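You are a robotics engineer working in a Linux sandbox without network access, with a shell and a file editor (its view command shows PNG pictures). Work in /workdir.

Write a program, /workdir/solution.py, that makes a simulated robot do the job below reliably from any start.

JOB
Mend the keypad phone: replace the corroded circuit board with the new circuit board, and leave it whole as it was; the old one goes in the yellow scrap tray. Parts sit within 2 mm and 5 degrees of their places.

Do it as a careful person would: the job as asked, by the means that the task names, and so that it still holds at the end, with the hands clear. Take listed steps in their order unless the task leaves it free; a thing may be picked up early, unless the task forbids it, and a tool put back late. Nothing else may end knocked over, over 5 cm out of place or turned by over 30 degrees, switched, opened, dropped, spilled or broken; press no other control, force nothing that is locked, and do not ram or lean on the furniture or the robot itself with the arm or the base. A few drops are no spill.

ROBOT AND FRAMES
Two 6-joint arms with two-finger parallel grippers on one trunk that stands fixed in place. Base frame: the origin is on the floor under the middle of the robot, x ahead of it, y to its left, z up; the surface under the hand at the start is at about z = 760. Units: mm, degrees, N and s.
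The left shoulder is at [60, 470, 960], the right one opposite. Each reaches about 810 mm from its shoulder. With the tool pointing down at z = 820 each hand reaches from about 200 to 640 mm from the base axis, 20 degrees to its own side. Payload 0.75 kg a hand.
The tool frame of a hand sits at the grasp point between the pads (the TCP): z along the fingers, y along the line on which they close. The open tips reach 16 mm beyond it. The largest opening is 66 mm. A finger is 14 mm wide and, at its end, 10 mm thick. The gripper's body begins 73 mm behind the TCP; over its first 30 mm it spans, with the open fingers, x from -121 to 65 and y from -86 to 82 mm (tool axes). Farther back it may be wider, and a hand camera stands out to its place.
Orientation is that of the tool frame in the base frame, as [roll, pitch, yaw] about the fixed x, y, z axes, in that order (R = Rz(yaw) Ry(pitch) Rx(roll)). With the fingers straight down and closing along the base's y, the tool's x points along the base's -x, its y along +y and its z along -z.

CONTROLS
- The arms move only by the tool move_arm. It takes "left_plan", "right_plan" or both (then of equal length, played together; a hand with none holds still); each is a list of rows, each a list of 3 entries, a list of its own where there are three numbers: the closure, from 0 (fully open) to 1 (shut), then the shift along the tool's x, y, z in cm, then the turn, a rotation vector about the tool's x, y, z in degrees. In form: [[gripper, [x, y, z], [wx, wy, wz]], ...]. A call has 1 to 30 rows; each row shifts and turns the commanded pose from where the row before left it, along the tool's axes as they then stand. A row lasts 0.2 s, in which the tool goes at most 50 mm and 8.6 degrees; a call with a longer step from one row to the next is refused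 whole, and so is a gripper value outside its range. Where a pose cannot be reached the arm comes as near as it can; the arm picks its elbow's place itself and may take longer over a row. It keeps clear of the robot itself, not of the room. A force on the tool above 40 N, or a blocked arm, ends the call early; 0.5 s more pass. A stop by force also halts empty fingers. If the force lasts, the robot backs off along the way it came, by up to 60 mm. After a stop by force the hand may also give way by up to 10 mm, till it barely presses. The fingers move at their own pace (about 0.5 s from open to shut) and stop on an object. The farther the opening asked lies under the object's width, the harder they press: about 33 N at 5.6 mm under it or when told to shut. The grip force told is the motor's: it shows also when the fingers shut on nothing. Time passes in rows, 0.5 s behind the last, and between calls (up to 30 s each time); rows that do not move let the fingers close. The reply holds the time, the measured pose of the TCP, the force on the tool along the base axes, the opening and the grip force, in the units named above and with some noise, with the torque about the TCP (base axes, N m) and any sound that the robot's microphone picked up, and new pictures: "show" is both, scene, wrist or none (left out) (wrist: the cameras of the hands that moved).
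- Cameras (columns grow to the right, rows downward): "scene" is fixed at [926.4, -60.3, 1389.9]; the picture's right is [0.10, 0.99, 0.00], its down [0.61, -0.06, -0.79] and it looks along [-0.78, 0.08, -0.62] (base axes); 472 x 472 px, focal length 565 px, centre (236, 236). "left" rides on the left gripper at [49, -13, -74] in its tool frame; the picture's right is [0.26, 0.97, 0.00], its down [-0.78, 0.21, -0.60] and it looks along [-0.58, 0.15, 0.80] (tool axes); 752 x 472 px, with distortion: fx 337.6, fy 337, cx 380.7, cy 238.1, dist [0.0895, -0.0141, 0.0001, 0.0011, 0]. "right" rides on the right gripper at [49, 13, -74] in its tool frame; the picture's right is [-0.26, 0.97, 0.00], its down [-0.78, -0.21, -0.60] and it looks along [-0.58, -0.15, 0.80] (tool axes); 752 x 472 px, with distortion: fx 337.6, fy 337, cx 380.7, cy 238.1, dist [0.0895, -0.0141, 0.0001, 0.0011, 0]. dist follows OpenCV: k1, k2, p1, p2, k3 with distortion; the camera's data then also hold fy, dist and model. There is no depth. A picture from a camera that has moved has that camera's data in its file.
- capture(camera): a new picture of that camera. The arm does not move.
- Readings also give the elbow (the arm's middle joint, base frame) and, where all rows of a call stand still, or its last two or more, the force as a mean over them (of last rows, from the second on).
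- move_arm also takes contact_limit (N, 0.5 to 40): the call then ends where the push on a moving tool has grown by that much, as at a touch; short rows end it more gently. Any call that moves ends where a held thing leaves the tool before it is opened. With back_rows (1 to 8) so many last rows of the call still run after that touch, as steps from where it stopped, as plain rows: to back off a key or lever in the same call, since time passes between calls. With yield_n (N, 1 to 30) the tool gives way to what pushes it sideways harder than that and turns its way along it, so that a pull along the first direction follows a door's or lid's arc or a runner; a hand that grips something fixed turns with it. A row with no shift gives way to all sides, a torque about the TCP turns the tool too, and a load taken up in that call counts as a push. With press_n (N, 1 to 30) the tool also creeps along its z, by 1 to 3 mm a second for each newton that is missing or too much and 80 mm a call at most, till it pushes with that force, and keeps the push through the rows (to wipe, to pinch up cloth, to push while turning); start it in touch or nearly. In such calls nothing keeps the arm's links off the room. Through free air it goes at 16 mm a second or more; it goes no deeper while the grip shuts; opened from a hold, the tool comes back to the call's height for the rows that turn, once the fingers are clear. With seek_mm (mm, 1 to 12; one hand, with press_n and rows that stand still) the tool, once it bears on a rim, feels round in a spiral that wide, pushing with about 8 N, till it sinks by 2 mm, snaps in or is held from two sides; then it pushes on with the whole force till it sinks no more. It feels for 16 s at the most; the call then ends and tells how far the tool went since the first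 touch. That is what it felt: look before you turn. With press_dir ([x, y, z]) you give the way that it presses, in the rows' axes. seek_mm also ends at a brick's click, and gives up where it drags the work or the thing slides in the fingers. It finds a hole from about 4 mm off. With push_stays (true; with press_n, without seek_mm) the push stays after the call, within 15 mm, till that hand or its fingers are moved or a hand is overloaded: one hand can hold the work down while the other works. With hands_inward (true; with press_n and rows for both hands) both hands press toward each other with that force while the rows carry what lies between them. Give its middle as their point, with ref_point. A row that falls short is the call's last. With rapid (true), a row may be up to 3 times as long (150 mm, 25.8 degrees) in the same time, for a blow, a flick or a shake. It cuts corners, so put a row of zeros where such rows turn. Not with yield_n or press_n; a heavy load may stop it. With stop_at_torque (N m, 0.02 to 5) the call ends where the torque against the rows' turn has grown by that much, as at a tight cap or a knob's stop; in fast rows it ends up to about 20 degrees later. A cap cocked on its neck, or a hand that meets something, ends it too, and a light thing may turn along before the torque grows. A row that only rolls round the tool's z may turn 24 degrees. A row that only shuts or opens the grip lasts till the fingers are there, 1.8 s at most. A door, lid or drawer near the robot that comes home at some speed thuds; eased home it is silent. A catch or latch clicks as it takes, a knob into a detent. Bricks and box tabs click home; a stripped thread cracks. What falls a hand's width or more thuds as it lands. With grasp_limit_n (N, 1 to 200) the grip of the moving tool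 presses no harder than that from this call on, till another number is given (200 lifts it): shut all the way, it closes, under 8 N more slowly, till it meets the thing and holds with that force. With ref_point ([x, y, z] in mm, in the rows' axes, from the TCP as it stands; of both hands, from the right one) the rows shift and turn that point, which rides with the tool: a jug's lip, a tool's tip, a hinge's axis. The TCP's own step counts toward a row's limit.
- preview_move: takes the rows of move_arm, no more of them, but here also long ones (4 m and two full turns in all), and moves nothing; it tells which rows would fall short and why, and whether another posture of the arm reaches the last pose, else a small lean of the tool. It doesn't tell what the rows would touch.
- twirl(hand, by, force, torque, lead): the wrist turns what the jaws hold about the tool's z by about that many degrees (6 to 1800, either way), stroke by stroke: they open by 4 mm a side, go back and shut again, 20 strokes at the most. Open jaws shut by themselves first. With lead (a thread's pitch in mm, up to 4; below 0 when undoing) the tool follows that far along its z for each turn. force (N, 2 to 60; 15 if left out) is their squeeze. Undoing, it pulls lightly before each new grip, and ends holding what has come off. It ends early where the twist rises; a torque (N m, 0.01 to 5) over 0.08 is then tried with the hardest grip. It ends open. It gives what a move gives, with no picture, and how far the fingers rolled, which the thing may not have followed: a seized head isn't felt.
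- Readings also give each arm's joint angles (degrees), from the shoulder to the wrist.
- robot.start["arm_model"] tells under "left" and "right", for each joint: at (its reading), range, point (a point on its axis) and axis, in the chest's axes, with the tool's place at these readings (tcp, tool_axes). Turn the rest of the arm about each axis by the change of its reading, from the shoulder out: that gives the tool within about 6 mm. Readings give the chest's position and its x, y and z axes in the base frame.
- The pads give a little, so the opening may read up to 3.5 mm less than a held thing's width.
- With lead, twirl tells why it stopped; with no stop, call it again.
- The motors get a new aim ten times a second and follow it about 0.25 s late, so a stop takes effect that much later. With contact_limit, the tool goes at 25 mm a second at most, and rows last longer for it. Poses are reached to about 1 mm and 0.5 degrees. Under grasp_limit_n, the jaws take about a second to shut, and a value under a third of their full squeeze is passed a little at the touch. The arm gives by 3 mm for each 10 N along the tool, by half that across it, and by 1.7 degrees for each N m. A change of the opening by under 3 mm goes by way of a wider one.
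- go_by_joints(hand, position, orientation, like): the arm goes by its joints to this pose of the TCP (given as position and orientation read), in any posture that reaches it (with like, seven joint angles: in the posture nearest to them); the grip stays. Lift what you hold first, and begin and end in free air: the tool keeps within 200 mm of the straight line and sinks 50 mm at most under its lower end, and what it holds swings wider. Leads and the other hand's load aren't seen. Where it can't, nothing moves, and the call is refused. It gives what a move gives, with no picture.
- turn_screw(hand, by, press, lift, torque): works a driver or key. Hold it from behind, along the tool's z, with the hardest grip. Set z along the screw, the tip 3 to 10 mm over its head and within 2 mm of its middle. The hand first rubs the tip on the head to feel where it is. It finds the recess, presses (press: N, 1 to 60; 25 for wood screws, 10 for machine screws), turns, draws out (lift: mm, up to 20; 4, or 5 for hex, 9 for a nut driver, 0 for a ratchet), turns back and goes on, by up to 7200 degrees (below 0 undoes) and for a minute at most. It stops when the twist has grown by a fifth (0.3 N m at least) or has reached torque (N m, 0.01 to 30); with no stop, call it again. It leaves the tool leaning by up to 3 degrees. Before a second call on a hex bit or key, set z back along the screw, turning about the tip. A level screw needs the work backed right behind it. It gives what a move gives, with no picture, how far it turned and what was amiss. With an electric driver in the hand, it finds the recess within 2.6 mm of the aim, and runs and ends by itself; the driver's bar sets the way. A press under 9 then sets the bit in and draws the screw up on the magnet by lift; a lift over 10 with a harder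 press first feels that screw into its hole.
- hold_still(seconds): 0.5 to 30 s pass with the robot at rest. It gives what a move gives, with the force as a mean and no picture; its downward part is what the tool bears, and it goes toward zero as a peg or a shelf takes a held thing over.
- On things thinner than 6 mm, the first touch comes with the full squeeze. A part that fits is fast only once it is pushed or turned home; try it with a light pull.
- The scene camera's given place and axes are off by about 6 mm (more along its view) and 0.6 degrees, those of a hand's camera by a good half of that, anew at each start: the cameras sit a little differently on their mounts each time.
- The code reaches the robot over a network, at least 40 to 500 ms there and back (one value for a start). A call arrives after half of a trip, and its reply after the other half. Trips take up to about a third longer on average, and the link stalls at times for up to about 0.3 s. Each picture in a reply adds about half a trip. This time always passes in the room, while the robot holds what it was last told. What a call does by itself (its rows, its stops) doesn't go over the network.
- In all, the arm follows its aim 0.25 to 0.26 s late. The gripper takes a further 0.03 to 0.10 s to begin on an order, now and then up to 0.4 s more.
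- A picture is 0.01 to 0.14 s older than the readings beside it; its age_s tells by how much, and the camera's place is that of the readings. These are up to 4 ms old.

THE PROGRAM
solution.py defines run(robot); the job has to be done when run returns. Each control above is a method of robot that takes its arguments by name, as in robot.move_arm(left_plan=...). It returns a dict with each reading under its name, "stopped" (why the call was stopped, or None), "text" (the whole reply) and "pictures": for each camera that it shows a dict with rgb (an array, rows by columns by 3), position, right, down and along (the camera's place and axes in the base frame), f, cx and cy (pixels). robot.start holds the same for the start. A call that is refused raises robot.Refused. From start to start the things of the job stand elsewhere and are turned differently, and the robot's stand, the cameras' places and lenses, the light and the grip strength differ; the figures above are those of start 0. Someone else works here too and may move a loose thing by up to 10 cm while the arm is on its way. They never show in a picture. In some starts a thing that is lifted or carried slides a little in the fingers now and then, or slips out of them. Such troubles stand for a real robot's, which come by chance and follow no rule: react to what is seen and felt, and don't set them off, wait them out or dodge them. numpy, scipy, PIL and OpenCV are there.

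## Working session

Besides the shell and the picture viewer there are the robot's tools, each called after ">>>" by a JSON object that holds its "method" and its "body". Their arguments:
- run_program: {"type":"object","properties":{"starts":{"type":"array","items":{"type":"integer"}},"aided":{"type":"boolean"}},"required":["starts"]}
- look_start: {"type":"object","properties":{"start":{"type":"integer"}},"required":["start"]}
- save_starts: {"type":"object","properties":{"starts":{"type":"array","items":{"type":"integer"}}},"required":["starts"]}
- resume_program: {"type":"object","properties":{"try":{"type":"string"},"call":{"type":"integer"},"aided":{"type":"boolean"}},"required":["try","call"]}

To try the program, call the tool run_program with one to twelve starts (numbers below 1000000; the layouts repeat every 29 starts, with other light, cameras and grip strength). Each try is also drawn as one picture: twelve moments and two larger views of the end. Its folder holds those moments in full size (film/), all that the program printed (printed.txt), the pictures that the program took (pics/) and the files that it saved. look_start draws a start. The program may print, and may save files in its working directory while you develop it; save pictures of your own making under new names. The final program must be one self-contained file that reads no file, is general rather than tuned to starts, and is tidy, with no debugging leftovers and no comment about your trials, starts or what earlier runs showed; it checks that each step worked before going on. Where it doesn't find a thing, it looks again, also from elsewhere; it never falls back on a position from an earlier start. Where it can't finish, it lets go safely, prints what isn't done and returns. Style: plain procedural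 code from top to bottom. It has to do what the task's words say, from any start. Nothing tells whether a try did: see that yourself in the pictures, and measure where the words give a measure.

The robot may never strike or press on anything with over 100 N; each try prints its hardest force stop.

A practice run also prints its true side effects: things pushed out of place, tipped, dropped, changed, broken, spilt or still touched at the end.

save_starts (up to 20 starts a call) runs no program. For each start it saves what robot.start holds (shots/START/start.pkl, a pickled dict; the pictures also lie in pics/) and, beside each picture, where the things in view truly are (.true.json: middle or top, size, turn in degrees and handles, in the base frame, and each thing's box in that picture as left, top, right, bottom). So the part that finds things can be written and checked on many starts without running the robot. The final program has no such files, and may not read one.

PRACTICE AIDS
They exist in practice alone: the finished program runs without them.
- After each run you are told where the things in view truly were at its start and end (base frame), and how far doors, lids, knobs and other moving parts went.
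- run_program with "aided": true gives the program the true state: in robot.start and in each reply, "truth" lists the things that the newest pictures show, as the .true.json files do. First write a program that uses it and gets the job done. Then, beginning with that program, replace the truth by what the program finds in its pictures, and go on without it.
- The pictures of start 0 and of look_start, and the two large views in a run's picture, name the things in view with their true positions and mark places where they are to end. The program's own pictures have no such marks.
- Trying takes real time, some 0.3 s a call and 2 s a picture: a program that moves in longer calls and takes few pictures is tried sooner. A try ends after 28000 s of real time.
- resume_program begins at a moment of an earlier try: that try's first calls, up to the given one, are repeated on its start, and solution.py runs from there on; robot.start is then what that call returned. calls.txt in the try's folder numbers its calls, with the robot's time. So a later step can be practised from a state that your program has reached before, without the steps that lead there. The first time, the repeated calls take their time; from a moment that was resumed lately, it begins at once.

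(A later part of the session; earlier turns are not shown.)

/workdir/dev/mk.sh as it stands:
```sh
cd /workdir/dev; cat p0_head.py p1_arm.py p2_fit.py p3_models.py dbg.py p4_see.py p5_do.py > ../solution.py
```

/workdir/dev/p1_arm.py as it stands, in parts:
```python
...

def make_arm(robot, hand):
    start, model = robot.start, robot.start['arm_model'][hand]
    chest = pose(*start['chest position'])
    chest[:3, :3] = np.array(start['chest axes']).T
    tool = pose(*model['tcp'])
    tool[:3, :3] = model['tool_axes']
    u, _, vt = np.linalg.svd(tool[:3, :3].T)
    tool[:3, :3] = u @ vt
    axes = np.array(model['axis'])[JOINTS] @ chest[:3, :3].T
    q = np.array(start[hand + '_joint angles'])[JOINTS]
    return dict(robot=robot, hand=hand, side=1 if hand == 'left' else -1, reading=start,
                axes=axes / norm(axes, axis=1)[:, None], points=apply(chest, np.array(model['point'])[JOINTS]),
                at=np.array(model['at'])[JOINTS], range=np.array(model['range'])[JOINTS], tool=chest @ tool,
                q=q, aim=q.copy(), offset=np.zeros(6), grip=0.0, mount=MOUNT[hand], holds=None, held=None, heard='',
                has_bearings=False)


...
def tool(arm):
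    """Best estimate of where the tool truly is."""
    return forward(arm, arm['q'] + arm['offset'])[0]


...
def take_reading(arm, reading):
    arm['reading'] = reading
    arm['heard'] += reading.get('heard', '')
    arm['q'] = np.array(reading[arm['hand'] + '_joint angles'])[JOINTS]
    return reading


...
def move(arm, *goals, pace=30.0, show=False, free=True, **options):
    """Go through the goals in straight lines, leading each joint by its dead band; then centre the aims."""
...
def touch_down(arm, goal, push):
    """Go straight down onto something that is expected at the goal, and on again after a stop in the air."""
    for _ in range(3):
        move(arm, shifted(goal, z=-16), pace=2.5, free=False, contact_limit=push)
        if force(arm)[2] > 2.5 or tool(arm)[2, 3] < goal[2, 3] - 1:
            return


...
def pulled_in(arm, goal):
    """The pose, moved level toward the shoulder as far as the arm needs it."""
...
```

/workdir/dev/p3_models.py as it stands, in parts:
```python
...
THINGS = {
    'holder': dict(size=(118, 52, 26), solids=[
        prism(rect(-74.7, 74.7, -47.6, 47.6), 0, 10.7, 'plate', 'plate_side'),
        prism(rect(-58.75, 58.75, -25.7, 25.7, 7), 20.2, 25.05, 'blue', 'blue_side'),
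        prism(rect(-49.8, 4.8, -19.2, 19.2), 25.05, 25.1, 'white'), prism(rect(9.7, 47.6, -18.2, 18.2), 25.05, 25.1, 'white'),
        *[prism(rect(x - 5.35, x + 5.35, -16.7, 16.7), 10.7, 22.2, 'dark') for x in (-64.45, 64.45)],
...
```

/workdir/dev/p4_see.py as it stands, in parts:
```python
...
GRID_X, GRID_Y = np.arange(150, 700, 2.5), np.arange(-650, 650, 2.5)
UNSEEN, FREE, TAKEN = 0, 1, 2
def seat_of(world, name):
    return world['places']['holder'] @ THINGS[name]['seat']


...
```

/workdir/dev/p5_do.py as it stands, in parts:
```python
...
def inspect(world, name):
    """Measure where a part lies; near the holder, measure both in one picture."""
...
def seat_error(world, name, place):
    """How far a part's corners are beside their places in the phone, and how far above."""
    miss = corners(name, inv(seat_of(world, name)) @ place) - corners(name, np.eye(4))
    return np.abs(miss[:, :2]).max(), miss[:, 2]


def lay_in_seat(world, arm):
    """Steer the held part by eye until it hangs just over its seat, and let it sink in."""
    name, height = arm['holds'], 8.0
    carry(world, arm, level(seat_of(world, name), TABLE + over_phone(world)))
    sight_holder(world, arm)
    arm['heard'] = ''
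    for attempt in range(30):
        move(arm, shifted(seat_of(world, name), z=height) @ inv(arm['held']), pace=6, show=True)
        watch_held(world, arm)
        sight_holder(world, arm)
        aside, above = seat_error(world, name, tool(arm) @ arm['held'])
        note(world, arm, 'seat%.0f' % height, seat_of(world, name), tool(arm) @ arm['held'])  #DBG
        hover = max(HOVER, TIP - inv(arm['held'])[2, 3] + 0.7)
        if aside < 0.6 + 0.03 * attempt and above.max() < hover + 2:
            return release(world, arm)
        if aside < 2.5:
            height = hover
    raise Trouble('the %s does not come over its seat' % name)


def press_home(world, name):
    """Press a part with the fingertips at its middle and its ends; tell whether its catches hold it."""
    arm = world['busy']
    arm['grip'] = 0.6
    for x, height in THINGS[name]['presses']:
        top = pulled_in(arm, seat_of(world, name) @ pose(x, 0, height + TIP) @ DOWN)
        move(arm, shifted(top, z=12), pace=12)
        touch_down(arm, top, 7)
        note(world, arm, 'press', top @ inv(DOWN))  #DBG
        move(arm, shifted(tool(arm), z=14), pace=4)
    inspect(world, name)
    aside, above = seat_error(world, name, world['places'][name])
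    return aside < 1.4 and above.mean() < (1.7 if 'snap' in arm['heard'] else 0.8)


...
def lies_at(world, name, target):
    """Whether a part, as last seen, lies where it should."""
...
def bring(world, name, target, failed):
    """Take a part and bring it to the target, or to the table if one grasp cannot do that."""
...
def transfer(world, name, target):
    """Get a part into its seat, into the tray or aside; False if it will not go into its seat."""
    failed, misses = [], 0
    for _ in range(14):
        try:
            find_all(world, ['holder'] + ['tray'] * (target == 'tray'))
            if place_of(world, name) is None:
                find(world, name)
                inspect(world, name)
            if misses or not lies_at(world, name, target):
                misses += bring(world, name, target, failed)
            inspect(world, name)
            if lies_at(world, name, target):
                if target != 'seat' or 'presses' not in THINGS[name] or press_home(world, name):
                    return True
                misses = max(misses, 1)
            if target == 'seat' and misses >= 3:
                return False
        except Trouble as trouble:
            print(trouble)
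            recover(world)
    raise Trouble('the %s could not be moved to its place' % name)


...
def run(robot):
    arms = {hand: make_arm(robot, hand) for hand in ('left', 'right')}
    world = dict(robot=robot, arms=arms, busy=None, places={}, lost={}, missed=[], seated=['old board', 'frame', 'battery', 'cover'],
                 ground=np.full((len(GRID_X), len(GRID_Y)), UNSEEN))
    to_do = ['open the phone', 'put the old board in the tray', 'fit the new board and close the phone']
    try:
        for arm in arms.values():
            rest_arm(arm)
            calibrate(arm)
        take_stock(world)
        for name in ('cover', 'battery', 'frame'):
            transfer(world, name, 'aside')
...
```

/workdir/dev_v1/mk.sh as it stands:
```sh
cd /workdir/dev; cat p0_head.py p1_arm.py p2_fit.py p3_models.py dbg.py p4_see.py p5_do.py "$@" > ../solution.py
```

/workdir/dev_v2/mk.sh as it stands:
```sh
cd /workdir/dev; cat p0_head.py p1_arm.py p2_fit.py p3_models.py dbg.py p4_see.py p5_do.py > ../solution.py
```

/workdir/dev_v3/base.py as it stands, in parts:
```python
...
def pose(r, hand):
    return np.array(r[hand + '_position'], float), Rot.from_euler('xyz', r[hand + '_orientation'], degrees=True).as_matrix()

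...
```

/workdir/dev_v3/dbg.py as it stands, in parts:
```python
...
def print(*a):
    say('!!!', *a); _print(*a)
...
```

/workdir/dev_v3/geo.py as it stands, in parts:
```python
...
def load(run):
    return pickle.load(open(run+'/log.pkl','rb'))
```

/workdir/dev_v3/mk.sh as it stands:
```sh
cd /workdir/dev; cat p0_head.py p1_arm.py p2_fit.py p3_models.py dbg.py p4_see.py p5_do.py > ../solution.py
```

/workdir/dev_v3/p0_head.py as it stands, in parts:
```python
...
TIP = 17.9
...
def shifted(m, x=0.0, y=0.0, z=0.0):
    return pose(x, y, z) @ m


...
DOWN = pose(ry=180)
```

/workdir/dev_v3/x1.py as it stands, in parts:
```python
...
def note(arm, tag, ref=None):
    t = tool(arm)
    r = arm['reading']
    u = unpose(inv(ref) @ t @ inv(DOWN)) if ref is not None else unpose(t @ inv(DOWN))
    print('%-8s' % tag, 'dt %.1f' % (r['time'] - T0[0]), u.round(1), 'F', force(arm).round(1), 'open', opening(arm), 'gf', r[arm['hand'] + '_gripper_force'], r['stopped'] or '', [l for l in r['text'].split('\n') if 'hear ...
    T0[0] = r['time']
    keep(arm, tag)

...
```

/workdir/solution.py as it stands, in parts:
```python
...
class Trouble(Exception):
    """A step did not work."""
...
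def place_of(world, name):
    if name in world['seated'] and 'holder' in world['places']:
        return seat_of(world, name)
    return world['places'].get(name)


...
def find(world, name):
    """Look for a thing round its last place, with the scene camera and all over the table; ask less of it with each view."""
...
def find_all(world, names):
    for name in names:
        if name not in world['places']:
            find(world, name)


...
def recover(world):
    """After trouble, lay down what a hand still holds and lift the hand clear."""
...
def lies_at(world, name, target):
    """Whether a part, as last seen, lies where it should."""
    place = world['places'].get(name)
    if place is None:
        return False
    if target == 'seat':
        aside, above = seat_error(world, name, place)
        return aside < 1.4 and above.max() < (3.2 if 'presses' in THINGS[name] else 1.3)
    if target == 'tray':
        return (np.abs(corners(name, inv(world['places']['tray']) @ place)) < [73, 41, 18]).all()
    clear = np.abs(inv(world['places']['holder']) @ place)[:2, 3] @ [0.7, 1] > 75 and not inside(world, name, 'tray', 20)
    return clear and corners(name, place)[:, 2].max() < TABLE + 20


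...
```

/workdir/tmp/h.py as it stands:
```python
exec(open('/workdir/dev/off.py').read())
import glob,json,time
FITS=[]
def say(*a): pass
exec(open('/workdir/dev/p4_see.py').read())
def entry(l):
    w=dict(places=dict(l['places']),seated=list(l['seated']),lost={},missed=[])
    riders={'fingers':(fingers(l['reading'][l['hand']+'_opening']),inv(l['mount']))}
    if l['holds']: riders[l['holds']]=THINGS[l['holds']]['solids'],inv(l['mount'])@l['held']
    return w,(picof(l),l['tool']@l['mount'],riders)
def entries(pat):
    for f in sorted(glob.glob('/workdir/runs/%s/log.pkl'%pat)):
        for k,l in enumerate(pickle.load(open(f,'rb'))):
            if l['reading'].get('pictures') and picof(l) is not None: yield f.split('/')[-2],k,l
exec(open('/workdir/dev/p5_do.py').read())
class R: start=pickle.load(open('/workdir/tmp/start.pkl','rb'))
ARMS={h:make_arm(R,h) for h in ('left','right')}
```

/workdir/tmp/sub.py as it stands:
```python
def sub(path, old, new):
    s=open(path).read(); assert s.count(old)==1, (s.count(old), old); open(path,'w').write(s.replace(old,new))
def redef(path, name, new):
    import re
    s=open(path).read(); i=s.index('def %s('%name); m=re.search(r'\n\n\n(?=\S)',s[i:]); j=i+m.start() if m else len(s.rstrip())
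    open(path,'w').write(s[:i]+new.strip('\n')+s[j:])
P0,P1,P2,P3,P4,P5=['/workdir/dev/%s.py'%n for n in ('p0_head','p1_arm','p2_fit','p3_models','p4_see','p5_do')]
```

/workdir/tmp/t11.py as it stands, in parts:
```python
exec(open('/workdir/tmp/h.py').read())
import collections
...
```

```bash
cd /workdir; grep -B3 -A8 "snap 422" runs/037_start45/trace.txt | cut -c1-170;  grep -B3 -A8 "snap 456" runs/037_start58/trace.txt | cut -c1-170; grep -B5 -A8 "snap 538" runs/037_start56/trace.txt | cut -c1-170; grep -h "heard" runs/0[23]*/trace.txt | awk '{print $2,$3}' | sed -E 's/ [0-9]+$//' | sort | uniq -c
```

```text
 99  410 l seat3  [0.4 0.2 4.7 0.1 0.  0.2] F [ 2. -3.  1.] o 51.1   fra 0.94/0.76 hol 0.90/0.79 
100  416 l look   [-35.   -0.6  56.4   0.2  -0.5  -0.3] F [ 2. -2. -1.] o 63.1   fra 0.94/0.84 frame moved 4 slope 0.4
101  416 l check  [-0.1 -0.2  1.4 -0.1  0.3  0. ] F [ 2. -2. -1.] o 63.1   hol 0.94/0.87 frame 0.2 [1.1 1.  1.7 1.8]
    heard: snap 422
102  425 l press  [ 0.8  0.1  0.5 -0.1 -0.1  0.1] F [-1.  1.  1.] o 26.3 stopped in row 1 (  
103  432 l press  [ 0.3 -0.3 -2.7 -0.2 -0.2 -0.1] F [-2.  2.  3.] o 26.3 stopped in row 8 (  
    heard: pop 434
    heard: snap 440
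104  440 l press  [-3.   2.8 -1.3  1.3  1.6  0.1] F [ 3. -2.  3.] o 26.2 stopped in row 3 (  
105  444 l look   [-37.5   0.3  55.    0.   -0.1   0.2] F [ 3. -3.  1.] o 62.9   fra 0.95/0.85 frame moved 1 slope 0.1
106  444 l check  [ 0.  -0.2  0.1  0.   0.1 -0.1] F [ 3. -3.  1.] o 62.9   hol 0.94/0.88 frame 0.3 [0.  0.1 0.2 0.2]
PLAN battery seat left 0 0 direct 0.0 short 0.0
104  444 r seat3  [ 0.1 -0.2  2.5  0.  -0.1  0. ] F [2. 3. 0.] o 51.0   fra 0.93/0.86 hol 0.91/0.87 
105  450 r look   [-37.    0.4  55.9  -0.3  -0.5   0.2] F [ 1.  1. -1.] o 63.3   fra 0.94/0.85 frame moved 3 slope 0.4
106  450 r check  [-0.2 -0.2  1.2 -0.1  0.3  0. ] F [ 1.  1. -1.] o 63.3   hol 0.85/0.88 frame 0.2 [0.9 0.8 1.5 1.6]
    heard: snap 456
107  456 r press  [-1.5  0.4  0.6  0.3 -0.2  0. ] F [-1. -1.  4.] o 26.3 stopped in row 9 (  
108  463 r press  [-0.1 -2.9 -1.8 -0.5  0.   0. ] F [1. 1. 2.] o 26.2 stopped in row 7 (  
    heard: pop 465
    heard: snap 470
109  472 r press  [-3.  -0.3 -1.3 -0.3  0.5  0.3] F [-1.  0.  5.] o 26.0 stopped in row 2 (  
110  476 r look   [-35.   -0.7  56.5   0.2  -0.5   0.1] F [-1.  0.  0.] o 63.2   fra 0.95/0.84 frame moved 1 slope 0.3
111  476 r check  [-0.1  0.   0.1  0.   0.3 -0.2] F [-1.  0.  0.] o 63.2   hol 0.87/0.89 frame 0.2 [-0.2 -0.3  0.4  0.4]
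PLAN battery seat right 0 0 direct 0.0 short 0.0
129  529 r seat8  [ 1.2  0.9  5.6 -0.2 -0.2  0. ] F [ 0.  2. -1.] o 52.3   hol 0.82/0.80 cov 0.92/0.89 hol 0.87/0.84 
130  530 r seat3  [ 1.   1.7  5.   0.2 -0.2  0. ] F [0. 0. 0.] o 52.3   cov 0.92/0.90 hol 0.87/0.87 
131  532 r seat3  [-0.4 -0.8  1.4 -0.2  0.2  0.1] F [-2. -2. -1.] o 52.3   cov 0.89/0.90 hol 0.90/0.90 
132  534 r seat3  [ 0.7  0.6  1.5  0.1  0.3 -0.3] F [1. 2. 0.] o 52.3   cov 0.87/0.89 hol 0.89/0.90 
133  536 r seat3  [ 0.8 -0.1  1.1 -0.1  0.1 -0.1] F [ 0.  2. -1.] o 52.3   cov 0.90/0.89 hol 0.90/0.88 
    heard: snap 538
134  538 r seat3  [-0.5 -0.1  0.1  0.1 -0.2 -0.1] F [ 1.  4. -4.] o 52.3   cov 0.88/0.90 hol 0.91/0.89 
    heard: pop 540
135  544 r look   [-34.3  -0.7  56.2   0.2  -0.1  -0.1] F [ 0. -1. -1.] o 64.4   cov 0.89/0.91 cover moved 1 slope 0.2
136  544 r check  [-0.4 -0.7  0.  -0.3 -0.1 -0.1] F [ 0. -1. -1.] o 64.4   hol 0.92/0.89 cover 0.8 [ 0.1 -0.1 -0.2  0. ]
    heard: snap 549
137  549 r press  [ 1.3  2.5  0.3  0.  -0.1  0. ] F [1. 0. 4.] o 26.2 stopped in row 7 (  
138  556 r press  [ 0.4 -2.3 -1.  -0.3 -0.2  0.1] F [1. 0. 4.] o 25.8 stopped in row 8 (  
139  563 r press  [-1.6 -1.1  0.  -0.3  0.4 -0.1] F [4. 5. 6.] o 26.0 stopped in row 6 (  
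    106 pop
      4 pop, pop
     92 snap
```

```bash
cd /workdir; for d in runs/02[5-9]_* runs/03*; do [ -f $d/trace.txt ] || continue; echo -n "$(basename $d): "; grep -E "heard|PLAN" $d/trace.txt | sed -E 's/PLAN (.)[a-z]* ?(board)? (.).*/\1\3/; s/ *heard: //; s/ [0-9]+$//' | tr '\n' ' '; echo; done | cut -c1-200
```

```text
025_start1: 
026_start1: 
027_start1: fs fs snap bs cs snap 
028_start13: ca pop ba fa pop ot ns fs snap bs cs snap 
028_start16: ca pop ba fa pop ot ot ot ot ot ot ot ot ot ot ot ot ot ot 
028_start28: ca pop ba fa pop ot ot ns ns ns ns ns ns ns ns ns ns ns ns ns ns 
028_start6: ca pop, pop ba snap fa fa pop ot ns ns ns fs snap bs bs bs bs bs bs bs bs bs bs bs bs bs bs 
029_start6: ca pop ba fa pop 
030_start6: 
031_start6: ns ns 
032_start16: 
032_start28: ca pop ba fa pop ot ns ns ns ns ns ns ns ns ns ns ns ns ns ns 
032_start40: ca pop ba fa pop ot ot ot ns ns fs snap bs cs snap 
032_start46: ca pop ba fa pop ot ns ns ns ns ns ns fs snap bs cs snap 
032_start47: ca pop ba fa pop ot ot ot ns ns fs snap bs cs snap 
032_start6: ca pop, pop ba fa ot ns ns fs snap bs cs snap 
033_start16: ca pop, pop ba fa ot ot ns ns ns fs snap bs cs cs snap 
033_start28: ca pop ba fa pop ot ns ns ns ns ns ns ns ns ns ns ns ns ns ns 
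033_start29: ca pop ba fa pop ot ns ns fs fs fs fs snap bs cs snap 
033_start32: ca pop ba fa pop ot ns fs snap pop snap bs bs bs cs snap 
033_start33: ca pop ba ba fa pop fa fa fa fa fa fa fa fa fa fa fa fa 
033_start34: ca pop ba fa pop ot ns ns fs snap bs bs cs snap 
034_start28: ca pop ba fa pop ot ns ns ns ns ns ns ns ns ns ns ns ns ns ns 
034_start31: ca pop ba fa pop ot ns ns fs snap bs cs snap 
034_start33: ca pop ba pop fa ot ot ns fs snap bs cs cs cs snap 
034_start36: ca pop ba fa pop ot ns fs snap pop snap bs bs bs cs cs cs snap 
034_start37: ca pop ba fa pop ot ot ns ns fs snap bs bs bs cs snap 
034_start38: ca pop ba fa pop ot ns ns ns ns fs snap fs fs pop snap pop snap bs cs pop cs cs cs cs cs cs cs cs cs cs cs cs cs cs cs cs cs cs 
035_start28: ca pop ba fa pop ot ns ns fs snap bs cs snap 
035_start38: ca ca pop ba fa pop ot ns ns ns fs snap pop snap bs cs snap 
035_start39: ca pop ba fa pop ot ns fs snap bs bs cs snap 
035_start41: ca pop ba fa pop ot ns fs snap bs cs snap cs pop snap 
035_start42: ca pop ba fa pop ot ot ns fs snap bs cs cs snap 
035_start43: ca pop ba ba fa pop ot ns ns fs snap bs bs cs snap 
035_start44: ca pop ba fa pop ot ot ns fs snap bs cs snap 
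035_start45: ca pop ba ba fa pop ot ot ns fs snap bs cs cs cs cs cs cs cs cs cs cs cs cs cs cs 
036_start38: ca pop ba pop fa snap pop ot ns ns fs snap bs cs snap 
036_start45: ca pop 
036_start48: ca pop ba fa pop ot ot ns fs snap bs cs snap cs pop snap 
036_start49: ca pop ba fa pop ot ns ns fs snap bs bs cs snap 
036_start50: ca pop ba pop fa ot ns ns fs snap pop snap bs cs cs cs ca cs snap cs pop cs snap ca pop cs snap 
036_start51: ca pop, pop ba snap ba fa pop ot ns ns fs snap bs cs cs cs snap cs pop pop snap 
037_start45: ca pop ba fa pop ot ot ns fs snap pop snap bs cs snap 
037_start52: ca pop ba fa pop ot ns ns fs snap bs cs snap 
037_start53: ca pop ba ba fa pop ot ot ns fs snap bs cs snap 
037_start54: ca pop ba fa pop ot ot ns fs snap bs cs snap 
037_start55: ca pop ba fa pop ot ns ns fs snap bs cs snap 
037_start56: ca pop ba fa pop ot ns fs snap bs cs snap pop snap 
037_start57: ca pop ba fa pop ot ns ns fs snap bs cs snap 
037_start58: ca pop ba fa pop ot ns ns fs snap pop snap bs cs snap 
037_start59: ca pop ba fa pop fa ot ot ns fs snap bs bs cs snap 
037_start60: ca pop ba fa pop ot ot ns fs snap bs cs snap 
```

```bash
cd /workdir; tail -34 runs/036_start51/trace.txt | cut -c1-170; python - <<'EOF'
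import pickle
L=pickle.load(open('/workdir/runs/036_start51/log.pkl','rb'))
for k,l in enumerate(L):
    r=l['reading']
    if 'heard' in r: print(k,l['tag'],repr(r['heard']))
print(L[-1]['reading']['text'])
EOF
```

```text
179  701 r seat3  [ 1.3 -0.2  2.3  0.3 -0.1 -0.2] F [-1. -1. -2.] o 52.3   cov 0.92/0.85 hol 0.90/0.82 
180  703 r seat3  [ 0.1  0.6  3.7  0.1 -0.1  0.1] F [1. 2. 0.] o 52.3   cov 0.84/0.85 hol 0.91/0.80 
181  709 r look   [-36.2   0.2  57.7   0.1  -0.1  -0.2] F [-1. -1.  0.] o 64.4   cov 0.88/0.88 cover moved 3 slope 0.4
182  709 r check  [ 0.3  0.1  1.4 -0.3  0.2  0.3] F [-1. -1.  0.] o 64.4   hol 0.85/0.86 cover 0.5 [1.3 1.1 1.4 1.7]
    heard: snap 715
183  715 r press  [ 0.   1.8 -1.7  0.5 -0.2 -0.2] F [-1.  0.  3.] o 26.5 stopped in row 9 (  
184  722 r press  [ 1.2  0.2 -1.7  0.4 -0.4  0. ] F [-2. -1.  2.] o 26.5 stopped in row 10   
185  730 r press  [-2.3 -2.2 -1.6 -0.7  0.7 -0.1] F [-6. -5.  0.] o 26.6 stopped in row 5 (  
186  734 r look   [-33.6   1.5  55.   -0.9   0.8   0. ] F [4. 4. 1.] o 64.4   cov 0.89/0.89 cover moved 2 slope 1.1
187  734 r check  [-1.8  0.1  0.7  0.7 -0.8  0.4] F [4. 4. 1.] o 64.4   hol 0.90/0.86 cover 1.9 [ 1.2  1.9  0.2 -0.4]
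PLAN cover seat right -18 0 direct 1.3 short 0.0
188  737 r look   [-37.3  -0.4  83.5   0.2   0.    0.2] F [3. 4. 0.] o 64.4   cov 0.92/0.87 cover moved 1 slope 0.5
189  740 r take24 [ 1.3  1.8 27.3  0.   0.4  0. ] F [2. 2. 0.] o 64.4   cov 0.85/0.89 
190  742 r take0  [-1.1 -1.4  0.9  0.3 -0.6  0.1] F [2. 2. 0.] o 64.4   cov 0.85/0.85 
    heard: pop 744
191  744 r grip   [431.1 -43.  814.9   0.1  -0.6   0.3] F [1. 1. 0.] o 52.5   
    heard: pop 746
192  746 r lift   [429.6 -44.2 828.3  -0.2  -0.2   0.2] F [ 0.  0. -1.] o 52.5   cov 0.87/0.84 [-1.  -0.   1.1  0.4 -0.7 -0.2]
193  748 r carry  [-1.4 -0.7 -2.3  0.  -0.5  0. ] F [ 0.  0. -1.] o 52.5   cov 0.84/0.85 [-18.2  -0.   20.5   0.3  -0.1  -0.3]
194  750 r seat8  [-0.4 -1.1 10.   0.  -0.5 -0.2] F [-2. -4.  0.] o 52.5   hol 0.86/0.73 cov 0.88/0.86 hol 0.87/0.80 
195  753 r seat3  [-0.1  0.5  6.8  0.2  0.2 -0.1] F [-2. -2. -1.] o 52.5   cov 0.89/0.85 hol 0.91/0.74 
196  754 r seat3  [ 1.2  0.4  6.2  0.2  0.  -0.1] F [-2. -2.  0.] o 52.5   cov 0.92/0.86 hol 0.91/0.73 
197  756 r seat3  [ 0.8  0.1  4.1  0.2  0.  -0.1] F [-1. -1.  0.] o 52.5   cov 0.91/0.86 hol 0.91/0.82 
198  758 r seat3  [-0.3  0.1  4.2  0.2  0.2 -0.1] F [0. 1. 0.] o 52.5   cov 0.90/0.85 hol 0.92/0.84 
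199  763 r look   [-36.5  -0.1  55.3   0.2  -0.2   0.3] F [4. 5. 0.] o 64.6   cov 0.91/0.88 cover moved 3 slope 0.2
200  763 r check  [ 0.1  0.1  1.4 -0.3  0.1 -0.1] F [4. 5. 0.] o 64.6   hol 0.90/0.86 cover 0.1 [1.4 1.1 1.4 1.7]
    heard: snap 769
201  769 r press  [-2.4 -1.7 -3.1 -0.4  0.4  0.1] F [1. 2. 0.] o 26.5 stopped in row 7 (  
202  776 r press  [ 0.4 -0.2 -1.6  0.1 -0.2 -0.1] F [-1. -2.  0.] o 26.4 stopped in row 10   
203  783 r press  [ 0.6  1.4 -1.5  0.2 -0.2  0.1] F [-4. -5. -1.] o 26.5 stopped in row 10   
204  787 r look   [-35.    1.8  59.    0.3  -0.5   0.2] F [3. 4. 0.] o 64.3   cov 0.85/0.89 cover moved 1 slope 0.1
205  787 r check  [ 0.   0.   0.3  0.1  0.3 -0.1] F [3. 4. 0.] o 64.3   hol 0.86/0.86 cover 0.1 [0.  0.1 0.7 0.6]
206  791 r look   [-34.2  -1.   59.8   0.3  -0.4   0.6] F [-1. -1. -1.] o 48.5   old 0.92/0.79 tra 0.92/0.57 old 0.92/0.79 old board moved 2 slope 0.3
!!! The phone is mended and the old board is in the tray.
7 grip 'pop, pop'
44 grip 'pop'
183 press 'snap'
191 grip 'pop'
192 lift 'pop'
201 press 'snap'
time: 791.0
left_position: [295.5, 320.0, 1027.0]
left_orientation: [-179.5, 3.8, 178.8]
left_ft_force: [0.0, 0.7, -1.0]
left_wrist_torque: [0.01, 0.01, -0.02]
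left_opening: 47.8
left_gripper_force: 0.0
left_joint angles: [33.6, -16.8, 0.0, 114.2, -1.7, 79.3, 32.7]
left_elbow: [36.6, 486.1, 1263.7]
right_position: [416.0, -213.6, 823.1]
right_orientation: [179.3, -0.1, -179.9]
right_ft_force: [-0.6, -0.6, -1.2]
right_wrist_torque: [0.01, -0.05, 0.01]
right_opening: 48.5
right_gripper_force: 0.0
right_joint angles: [35.4, 28.0, 0.0, 97.4, 0.9, 54.3, 34.8]
right_elbow: [217.7, -357.9, 1195.4]
right joints allow a turn about the tool's z of: [140.0, -210.0]
chest position: [0.4, 0.3, 960.1]
chest axes: [[1.0, 0.0, 0.0], [0.0, 1.0, 0.0], [0.0, 0.0, 1.0]]
```

```bash
cd /workdir; cp -r dev dev_v4; cat > tmp/ed.py <<'EOF'
exec(open('/workdir/tmp/sub.py').read())
sub(P1,"def make_arm(robot, hand):","def make_arm(robot, hand, sounds):")
sub(P1,"""holds=None, held=None, heard='',
                has_bearings=False)""","""holds=None, held=None,
                sounds=sounds, has_bearings=False)""")
sub(P1,"    arm['heard'] += reading.get('heard', '')\n","    arm['sounds'].append(reading.get('heard', ''))\n")
sub(P5,"    arm['heard'] = ''\n","")
redef(P5,'press_home','''
def loose_catches(world, names):
    """How many of these parts' catches are open, by the snaps and pops that were heard."""
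    shut = 0
    for sound in world['sounds']:
        shut = max(shut + sound.count('snap') - sound.count('pop'), 0)
    return max(sum('presses' in THINGS[name] for name in names) - shut, 0)


def press_home(world, name):
    """Press a part with the fingertips, at its middle and then at its ends, until it snaps in; tell whether it is home."""
    arm = world['busy']
    arm['grip'] = 0.6
    for x, height in THINGS[name]['presses'] * 2:
        if not loose_catches(world, world['seated'] + [name]):
            inspect(world, name)
            aside, above = seat_error(world, name, world['places'][name])
            return aside < 1.8 and above.mean() < 1.7
        top = pulled_in(arm, seat_of(world, name) @ pose(x, 0, height + TIP) @ DOWN)
        move(arm, shifted(top, z=12), pace=12)
        touch_down(arm, top, 7)
        note(world, arm, 'press', top @ inv(DOWN))  #DBG
        move(arm, shifted(tool(arm), z=14), pace=4)
    return False
''')
sub(P5,"""            if misses or not lies_at(world, name, target):
                misses += bring(world, name, target, failed)
            inspect(world, name)
""","""            if target == 'seat' and (misses >= 3 or loose_catches(world, world['seated'])):
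                return False
            if misses or not lies_at(world, name, target):
                misses += bring(world, name, target, failed)
            inspect(world, name)
""")
sub(P5,"""            if lies_at(world, name, target):
                if target != 'seat' or 'presses' not in THINGS[name] or press_home(world, name):
                    return True
                misses = max(misses, 1)
            if target == 'seat' and misses >= 3:
                return False
""","""            if lies_at(world, name, target):
                if target != 'seat' or press_home(world, name):
                    return True
                misses = max(misses, 1)
""")
sub(P5,"""    arms = {hand: make_arm(robot, hand) for hand in ('left', 'right')}
    world = dict(robot=robot, arms=arms, busy=None, places={}, lost={}, missed=[], seated=['old board', 'frame', 'battery', 'cover'],
                 ground=np.full((len(GRID_X), len(GRID_Y)), UNSEEN))""",
"""    sounds = []
    arms = {hand: make_arm(robot, hand, sounds) for hand in ('left', 'right')}
    world = dict(robot=robot, arms=arms, sounds=sounds, busy=None, places={}, lost={}, missed=[],
                 seated=['old board', 'frame', 'battery', 'cover'], ground=np.full((len(GRID_X), len(GRID_Y)), UNSEEN))""")
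sub('/workdir/tmp/h.py',"make_arm(R,h)","make_arm(R,h,[])")
EOF
python tmp/ed.py; grep -n "def transfer" -A32 dev/p5_do.py
```

```text
453:def transfer(world, name, target):
454-    """Get a part into its seat, into the tray or aside; False if it will not go into its seat."""
455-    failed, misses = [], 0
456-    for _ in range(14):
457-        try:
458-            find_all(world, ['holder'] + ['tray'] * (target == 'tray'))
459-            if place_of(world, name) is None:
460-                find(world, name)
461-                inspect(world, name)
462-            if target == 'seat' and (misses >= 3 or loose_catches(world, world['seated'])):
463-                return False
464-            if misses or not lies_at(world, name, target):
465-                misses += bring(world, name, target, failed)
466-            inspect(world, name)
467-            if lies_at(world, name, target):
468-                if target != 'seat' or press_home(world, name):
469-                    return True
470-                misses = max(misses, 1)
471-        except Trouble as trouble:
472-            print(trouble)
473-            recover(world)
474-    raise Trouble('the %s could not be moved to its place' % name)
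475-
476-
477-# ---------------------------------------------------------------- the job
478-
479-def take_stock(world):
480-    """Find all that the job needs before anything is touched."""
481-    for _ in range(3):
482-        try:
483-            find_all(world, ['holder', 'tray', 'new board'])
484-            return look_for_rest(world, scene_view(world))
485-        except Trouble as trouble:
```

```bash
cd /workdir; cat > tmp/ed.py <<'EOF'
exec(open('/workdir/tmp/sub.py').read())
redef(P5,'press_home','''
def press_home(world, name):
    """Press a part with the fingertips, at its middle and then at its ends, until it snaps in."""
    arm = world['busy']
    arm['grip'] = 0.6
    for x, height in THINGS[name]['presses'] * 2:
        top = pulled_in(arm, seat_of(world, name) @ pose(x, 0, height + TIP) @ DOWN)
        move(arm, shifted(top, z=12), pace=12)
        touch_down(arm, top, 7)
        note(world, arm, 'press', top @ inv(DOWN))  #DBG
        move(arm, shifted(tool(arm), z=14), pace=4)
        if not loose_catches(world, world['seated'] + [name]):
            return
''')
redef(P5,'transfer','''
def is_home(world, name):
    """Whether a part lies in its seat with all catches shut; it is pressed in first if only its own are open."""
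    parts = world['seated'] + [name]
    if lies_at(world, name, 'seat') and loose_catches(world, parts) and not loose_catches(world, world['seated']):
        press_home(world, name)
        inspect(world, name)
    return lies_at(world, name, 'seat') and not loose_catches(world, parts)


def transfer(world, name, target):
    """Get a part into its seat, into the tray or aside; False if it will not go into its seat or one below has come loose."""
    failed, misses, amiss = [], 0, False
    for _ in range(14):
        try:
            find_all(world, ['holder'] + ['tray'] * (target == 'tray'))
            if place_of(world, name) is None:
                find(world, name)
                inspect(world, name)
            if amiss or not lies_at(world, name, target):
                misses += bring(world, name, target, failed)
            inspect(world, name)
            amiss = not (is_home(world, name) if target == 'seat' else lies_at(world, name, target))
            if not amiss or target == 'seat' and (misses >= 3 or loose_catches(world, world['seated'])):
                return not amiss
        except Trouble as trouble:
            print(trouble)
            recover(world)
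            amiss = False
    raise Trouble('the %s could not be moved to its place' % name)
''')
sub(P5,"""        return aside < 1.4 and above.max() < (3.2 if 'presses' in THINGS[name] else 1.3)
""","""        if 'presses' not in THINGS[name]:
            return aside < 1.4 and above.max() < 1.3
        if loose_catches(world, world['seated'] + [name]):
            return aside < 1.4 and above.max() < 3.2
        return aside < 1.8 and above.mean() < 1.7
""")
EOF
python tmp/ed.py; sh dev/mk.sh; python -c "import ast;ast.parse(open('/workdir/solution.py').read())"; sed -n 1,40p runs/037_start59/trace.txt | cut -c1-200
```

```text
mount left [ 3.9 -1.8  2.5  0.   0.1 -0.3] [0.  0.1 0.2]
mount right [ 1.9  0.  -3.5  0.   0.1  0.3] [0.1 0.2 0.4]
find holder False  hol m1.14 0.96/0.62 [355.7  51.9 759.8   0.1   0.8   0.4]
find tray False  tra m1.17 0.94/0.78 [ 363.1 -112.2  762.3    0.4    1.3    0.3]
find new board False  new m1.01 0.86/0.59 [406.9 179.4 772.1   3.1   7.4  53.3]
  0   35 l adjust [334.9  82.9 931.6   4.5  -3.8 -56.2] F [-1.  2. -2.] o 65.9   hol 0.91/0.90 hol 0.91/0.90 [ 2.   0.3  0.3 -5.6 -2.3  2. ]
  1   41 l adjust [339.6  80.2 871.7   0.3   0.  -54.9] F [-1.  0. -1.] o 65.9   hol 0.91/0.90 hol 0.91/0.90 [ 2.1  0.3  0.2 -5.7 -2.2  2. ]
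  2   46 l survey [ 366.4  214.5 1002.6   -0.3   -0.3  -40.1] F [ 2.  0. -1.] o 65.9   
find new board [406.9 179.4]  new m1.06 0.86/0.75 [402.5 184.2 767.8   3.    6.2  54.1]
PLAN cover aside left 0 0 table 4.3 short 0.0
  3   58 l survey [411.6 314.6 999.3  -0.3   0.1 -23.9] F [ 2. -1.  1.] o 65.9   res m1.13 0.89/0.84 
  4   67 l look   [-36.9   2.1  83.1   0.4   0.1   0.1] F [ 0.  2. -1.] o 65.9   hol 0.96/0.87 cover moved 0 slope 0.0
  5   70 l take24 [-0.6  2.  22.3  0.6  0.  -0.2] F [ 1. -1.  0.] o 65.9   hol 0.96/0.89 
  6   73 l take0  [-0.4  0.4 -1.6  0.1  0.1 -0.1] F [ 1. -2.  0.] o 65.9   hol 0.95/0.85 
    heard: pop 74
  7   74 l grip   [355.5  52.6 811.5   0.2   0.    0.4] F [ 1. -1.  0.] o 52.5   
  8   77 l lift   [354.4  53.7 823.6   0.4   0.3   0.4] F [0. 0. 0.] o 52.5   cov 0.91/0.87 [-0.   0.1 -1.9  0.4  0.1 -0.1]
spot [460. 300.] 0.0
  9   81 l carry  [-1.3 -0.2 -4.6  0.  -0.1  0.1] F [-1.  0. -1.] o 52.2   cov 0.74/0.76 [ 0.5  0.  22.9  0.1  0.2 -0.3]
 10   83 l carry  [-0.2  1.   1.4  0.   0.3  0.1] F [ 1. -2.  0.] o 52.2   cov 0.86/0.89 [-0.2 -0.  23.   0.   0.  -0.2]
 11   85 l carry  [-2.5  0.   2.3  0.   0.4  0. ] F [ 1. -1.  0.] o 52.2   cov 0.90/0.92 [-0.4  0.  23.  -0.  -0.1 -0.2]
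 12   90 l carry  [ 1.9 -0.3  2.1 -0.4  0.  -0.1] F [3. 0. 0.] o 52.2   cov 0.92/0.88 [ 0.1  0.  22.7 -0.1  0.  -0.2]
 13   94 l lower  [ 0.2 -0.9 -0.3 -0.3  0.1  0. ] F [-1.  0.  1.] o 52.2 stopped in row 11   
 14   99 l look   [-35.2   0.2  55.2  -0.3  -0.8   0.1] F [ 0.  0. -1.] o 64.0   cov 0.94/0.92 cover moved 1 slope 0.7
PLAN battery aside left 0 0 table 4.1 short 0.0
 15  108 l survey [ 303.8  303.6 1000.6    0.1   -0.4  -34.7] F [ 1. -1.  1.] o 64.0   
 16  117 l look   [-21.6   0.7  81.    0.5  -0.2  -0.1] F [ 1. -1.  0.] o 50.3   hol 0.95/0.90 battery moved 0 slope 0.0
 17  120 l take24 [ 0.2  0.8 23.9 -0.1 -0.3 -0.1] F [-1.  0. -1.] o 50.3   hol 0.95/0.89 
 18  123 l take0  [ 0.6  0.3 -0.7  0.   0.2 -0.2] F [-1.  2. -1.] o 50.3   hol 0.94/0.89 
 19  124 l grip   [339.5  51.5 813.3   0.1   0.1   0.3] F [0. 1. 0.] o 39.0   
 20  127 l lift   [338.8  52.6 825.3   0.4   0.4   0.3] F [ 2.  0. -1.] o 39.0   bat 0.88/0.84 [ 0.2  0.1 -0.3  0.2  0.4 -0.2]
spot [350. 275.] 0.0
 21  131 l carry  [-0.4 -0.7  0.5 -0.3  0.2  0. ] F [-1.  1. -1.] o 39.0   bat 0.90/0.78 [ 0.3  0.  19.2  0.2  0.3 -0.1]
 22  134 l carry  [-0.4 -0.7 -0.3  0.   0.   0.1] F [ 1. -1.  0.] o 39.0   bat 0.91/0.83 [ 0.3  0.  19.2  0.2  0.3 -0.2]
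 23  136 l carry  [ 0.2 -0.6  2.7 -0.2  0.4 -0.3] F [ 1. -1. -1.] o 39.0   bat 0.90/0.86 [ 0.3  0.  19.2  0.2  0.4 -0.2]
 24  142 l carry  [-0.4 -2.6  3.4 -0.4  0.1 -0.1] F [-2.  1.  0.] o 39.0   bat 0.91/0.88 [ 0.3 -0.  19.2  0.3  0.3 -0.2]
 25  145 l lower  [ 2.5 -3.   0.  -0.6 -0.3  0.2] F [0. 0. 6.] o 39.0 stopped in row 11   
 26  151 l look   [-20.9  -0.3  54.6   0.2  -0.2  -0.2] F [ 0.  0. -1.] o 50.1   bat 0.88/0.93 res 0.66/0.88 bat 0.88/0.93 battery moved 1 slope 0.3
PLAN frame aside left 0 0 table 4.3 short 0.0
 27  163 l survey [376.3 407.2 999.4  -0.1   0.2 -11.6] F [ 0. -1. -1.] o 65.9   
```

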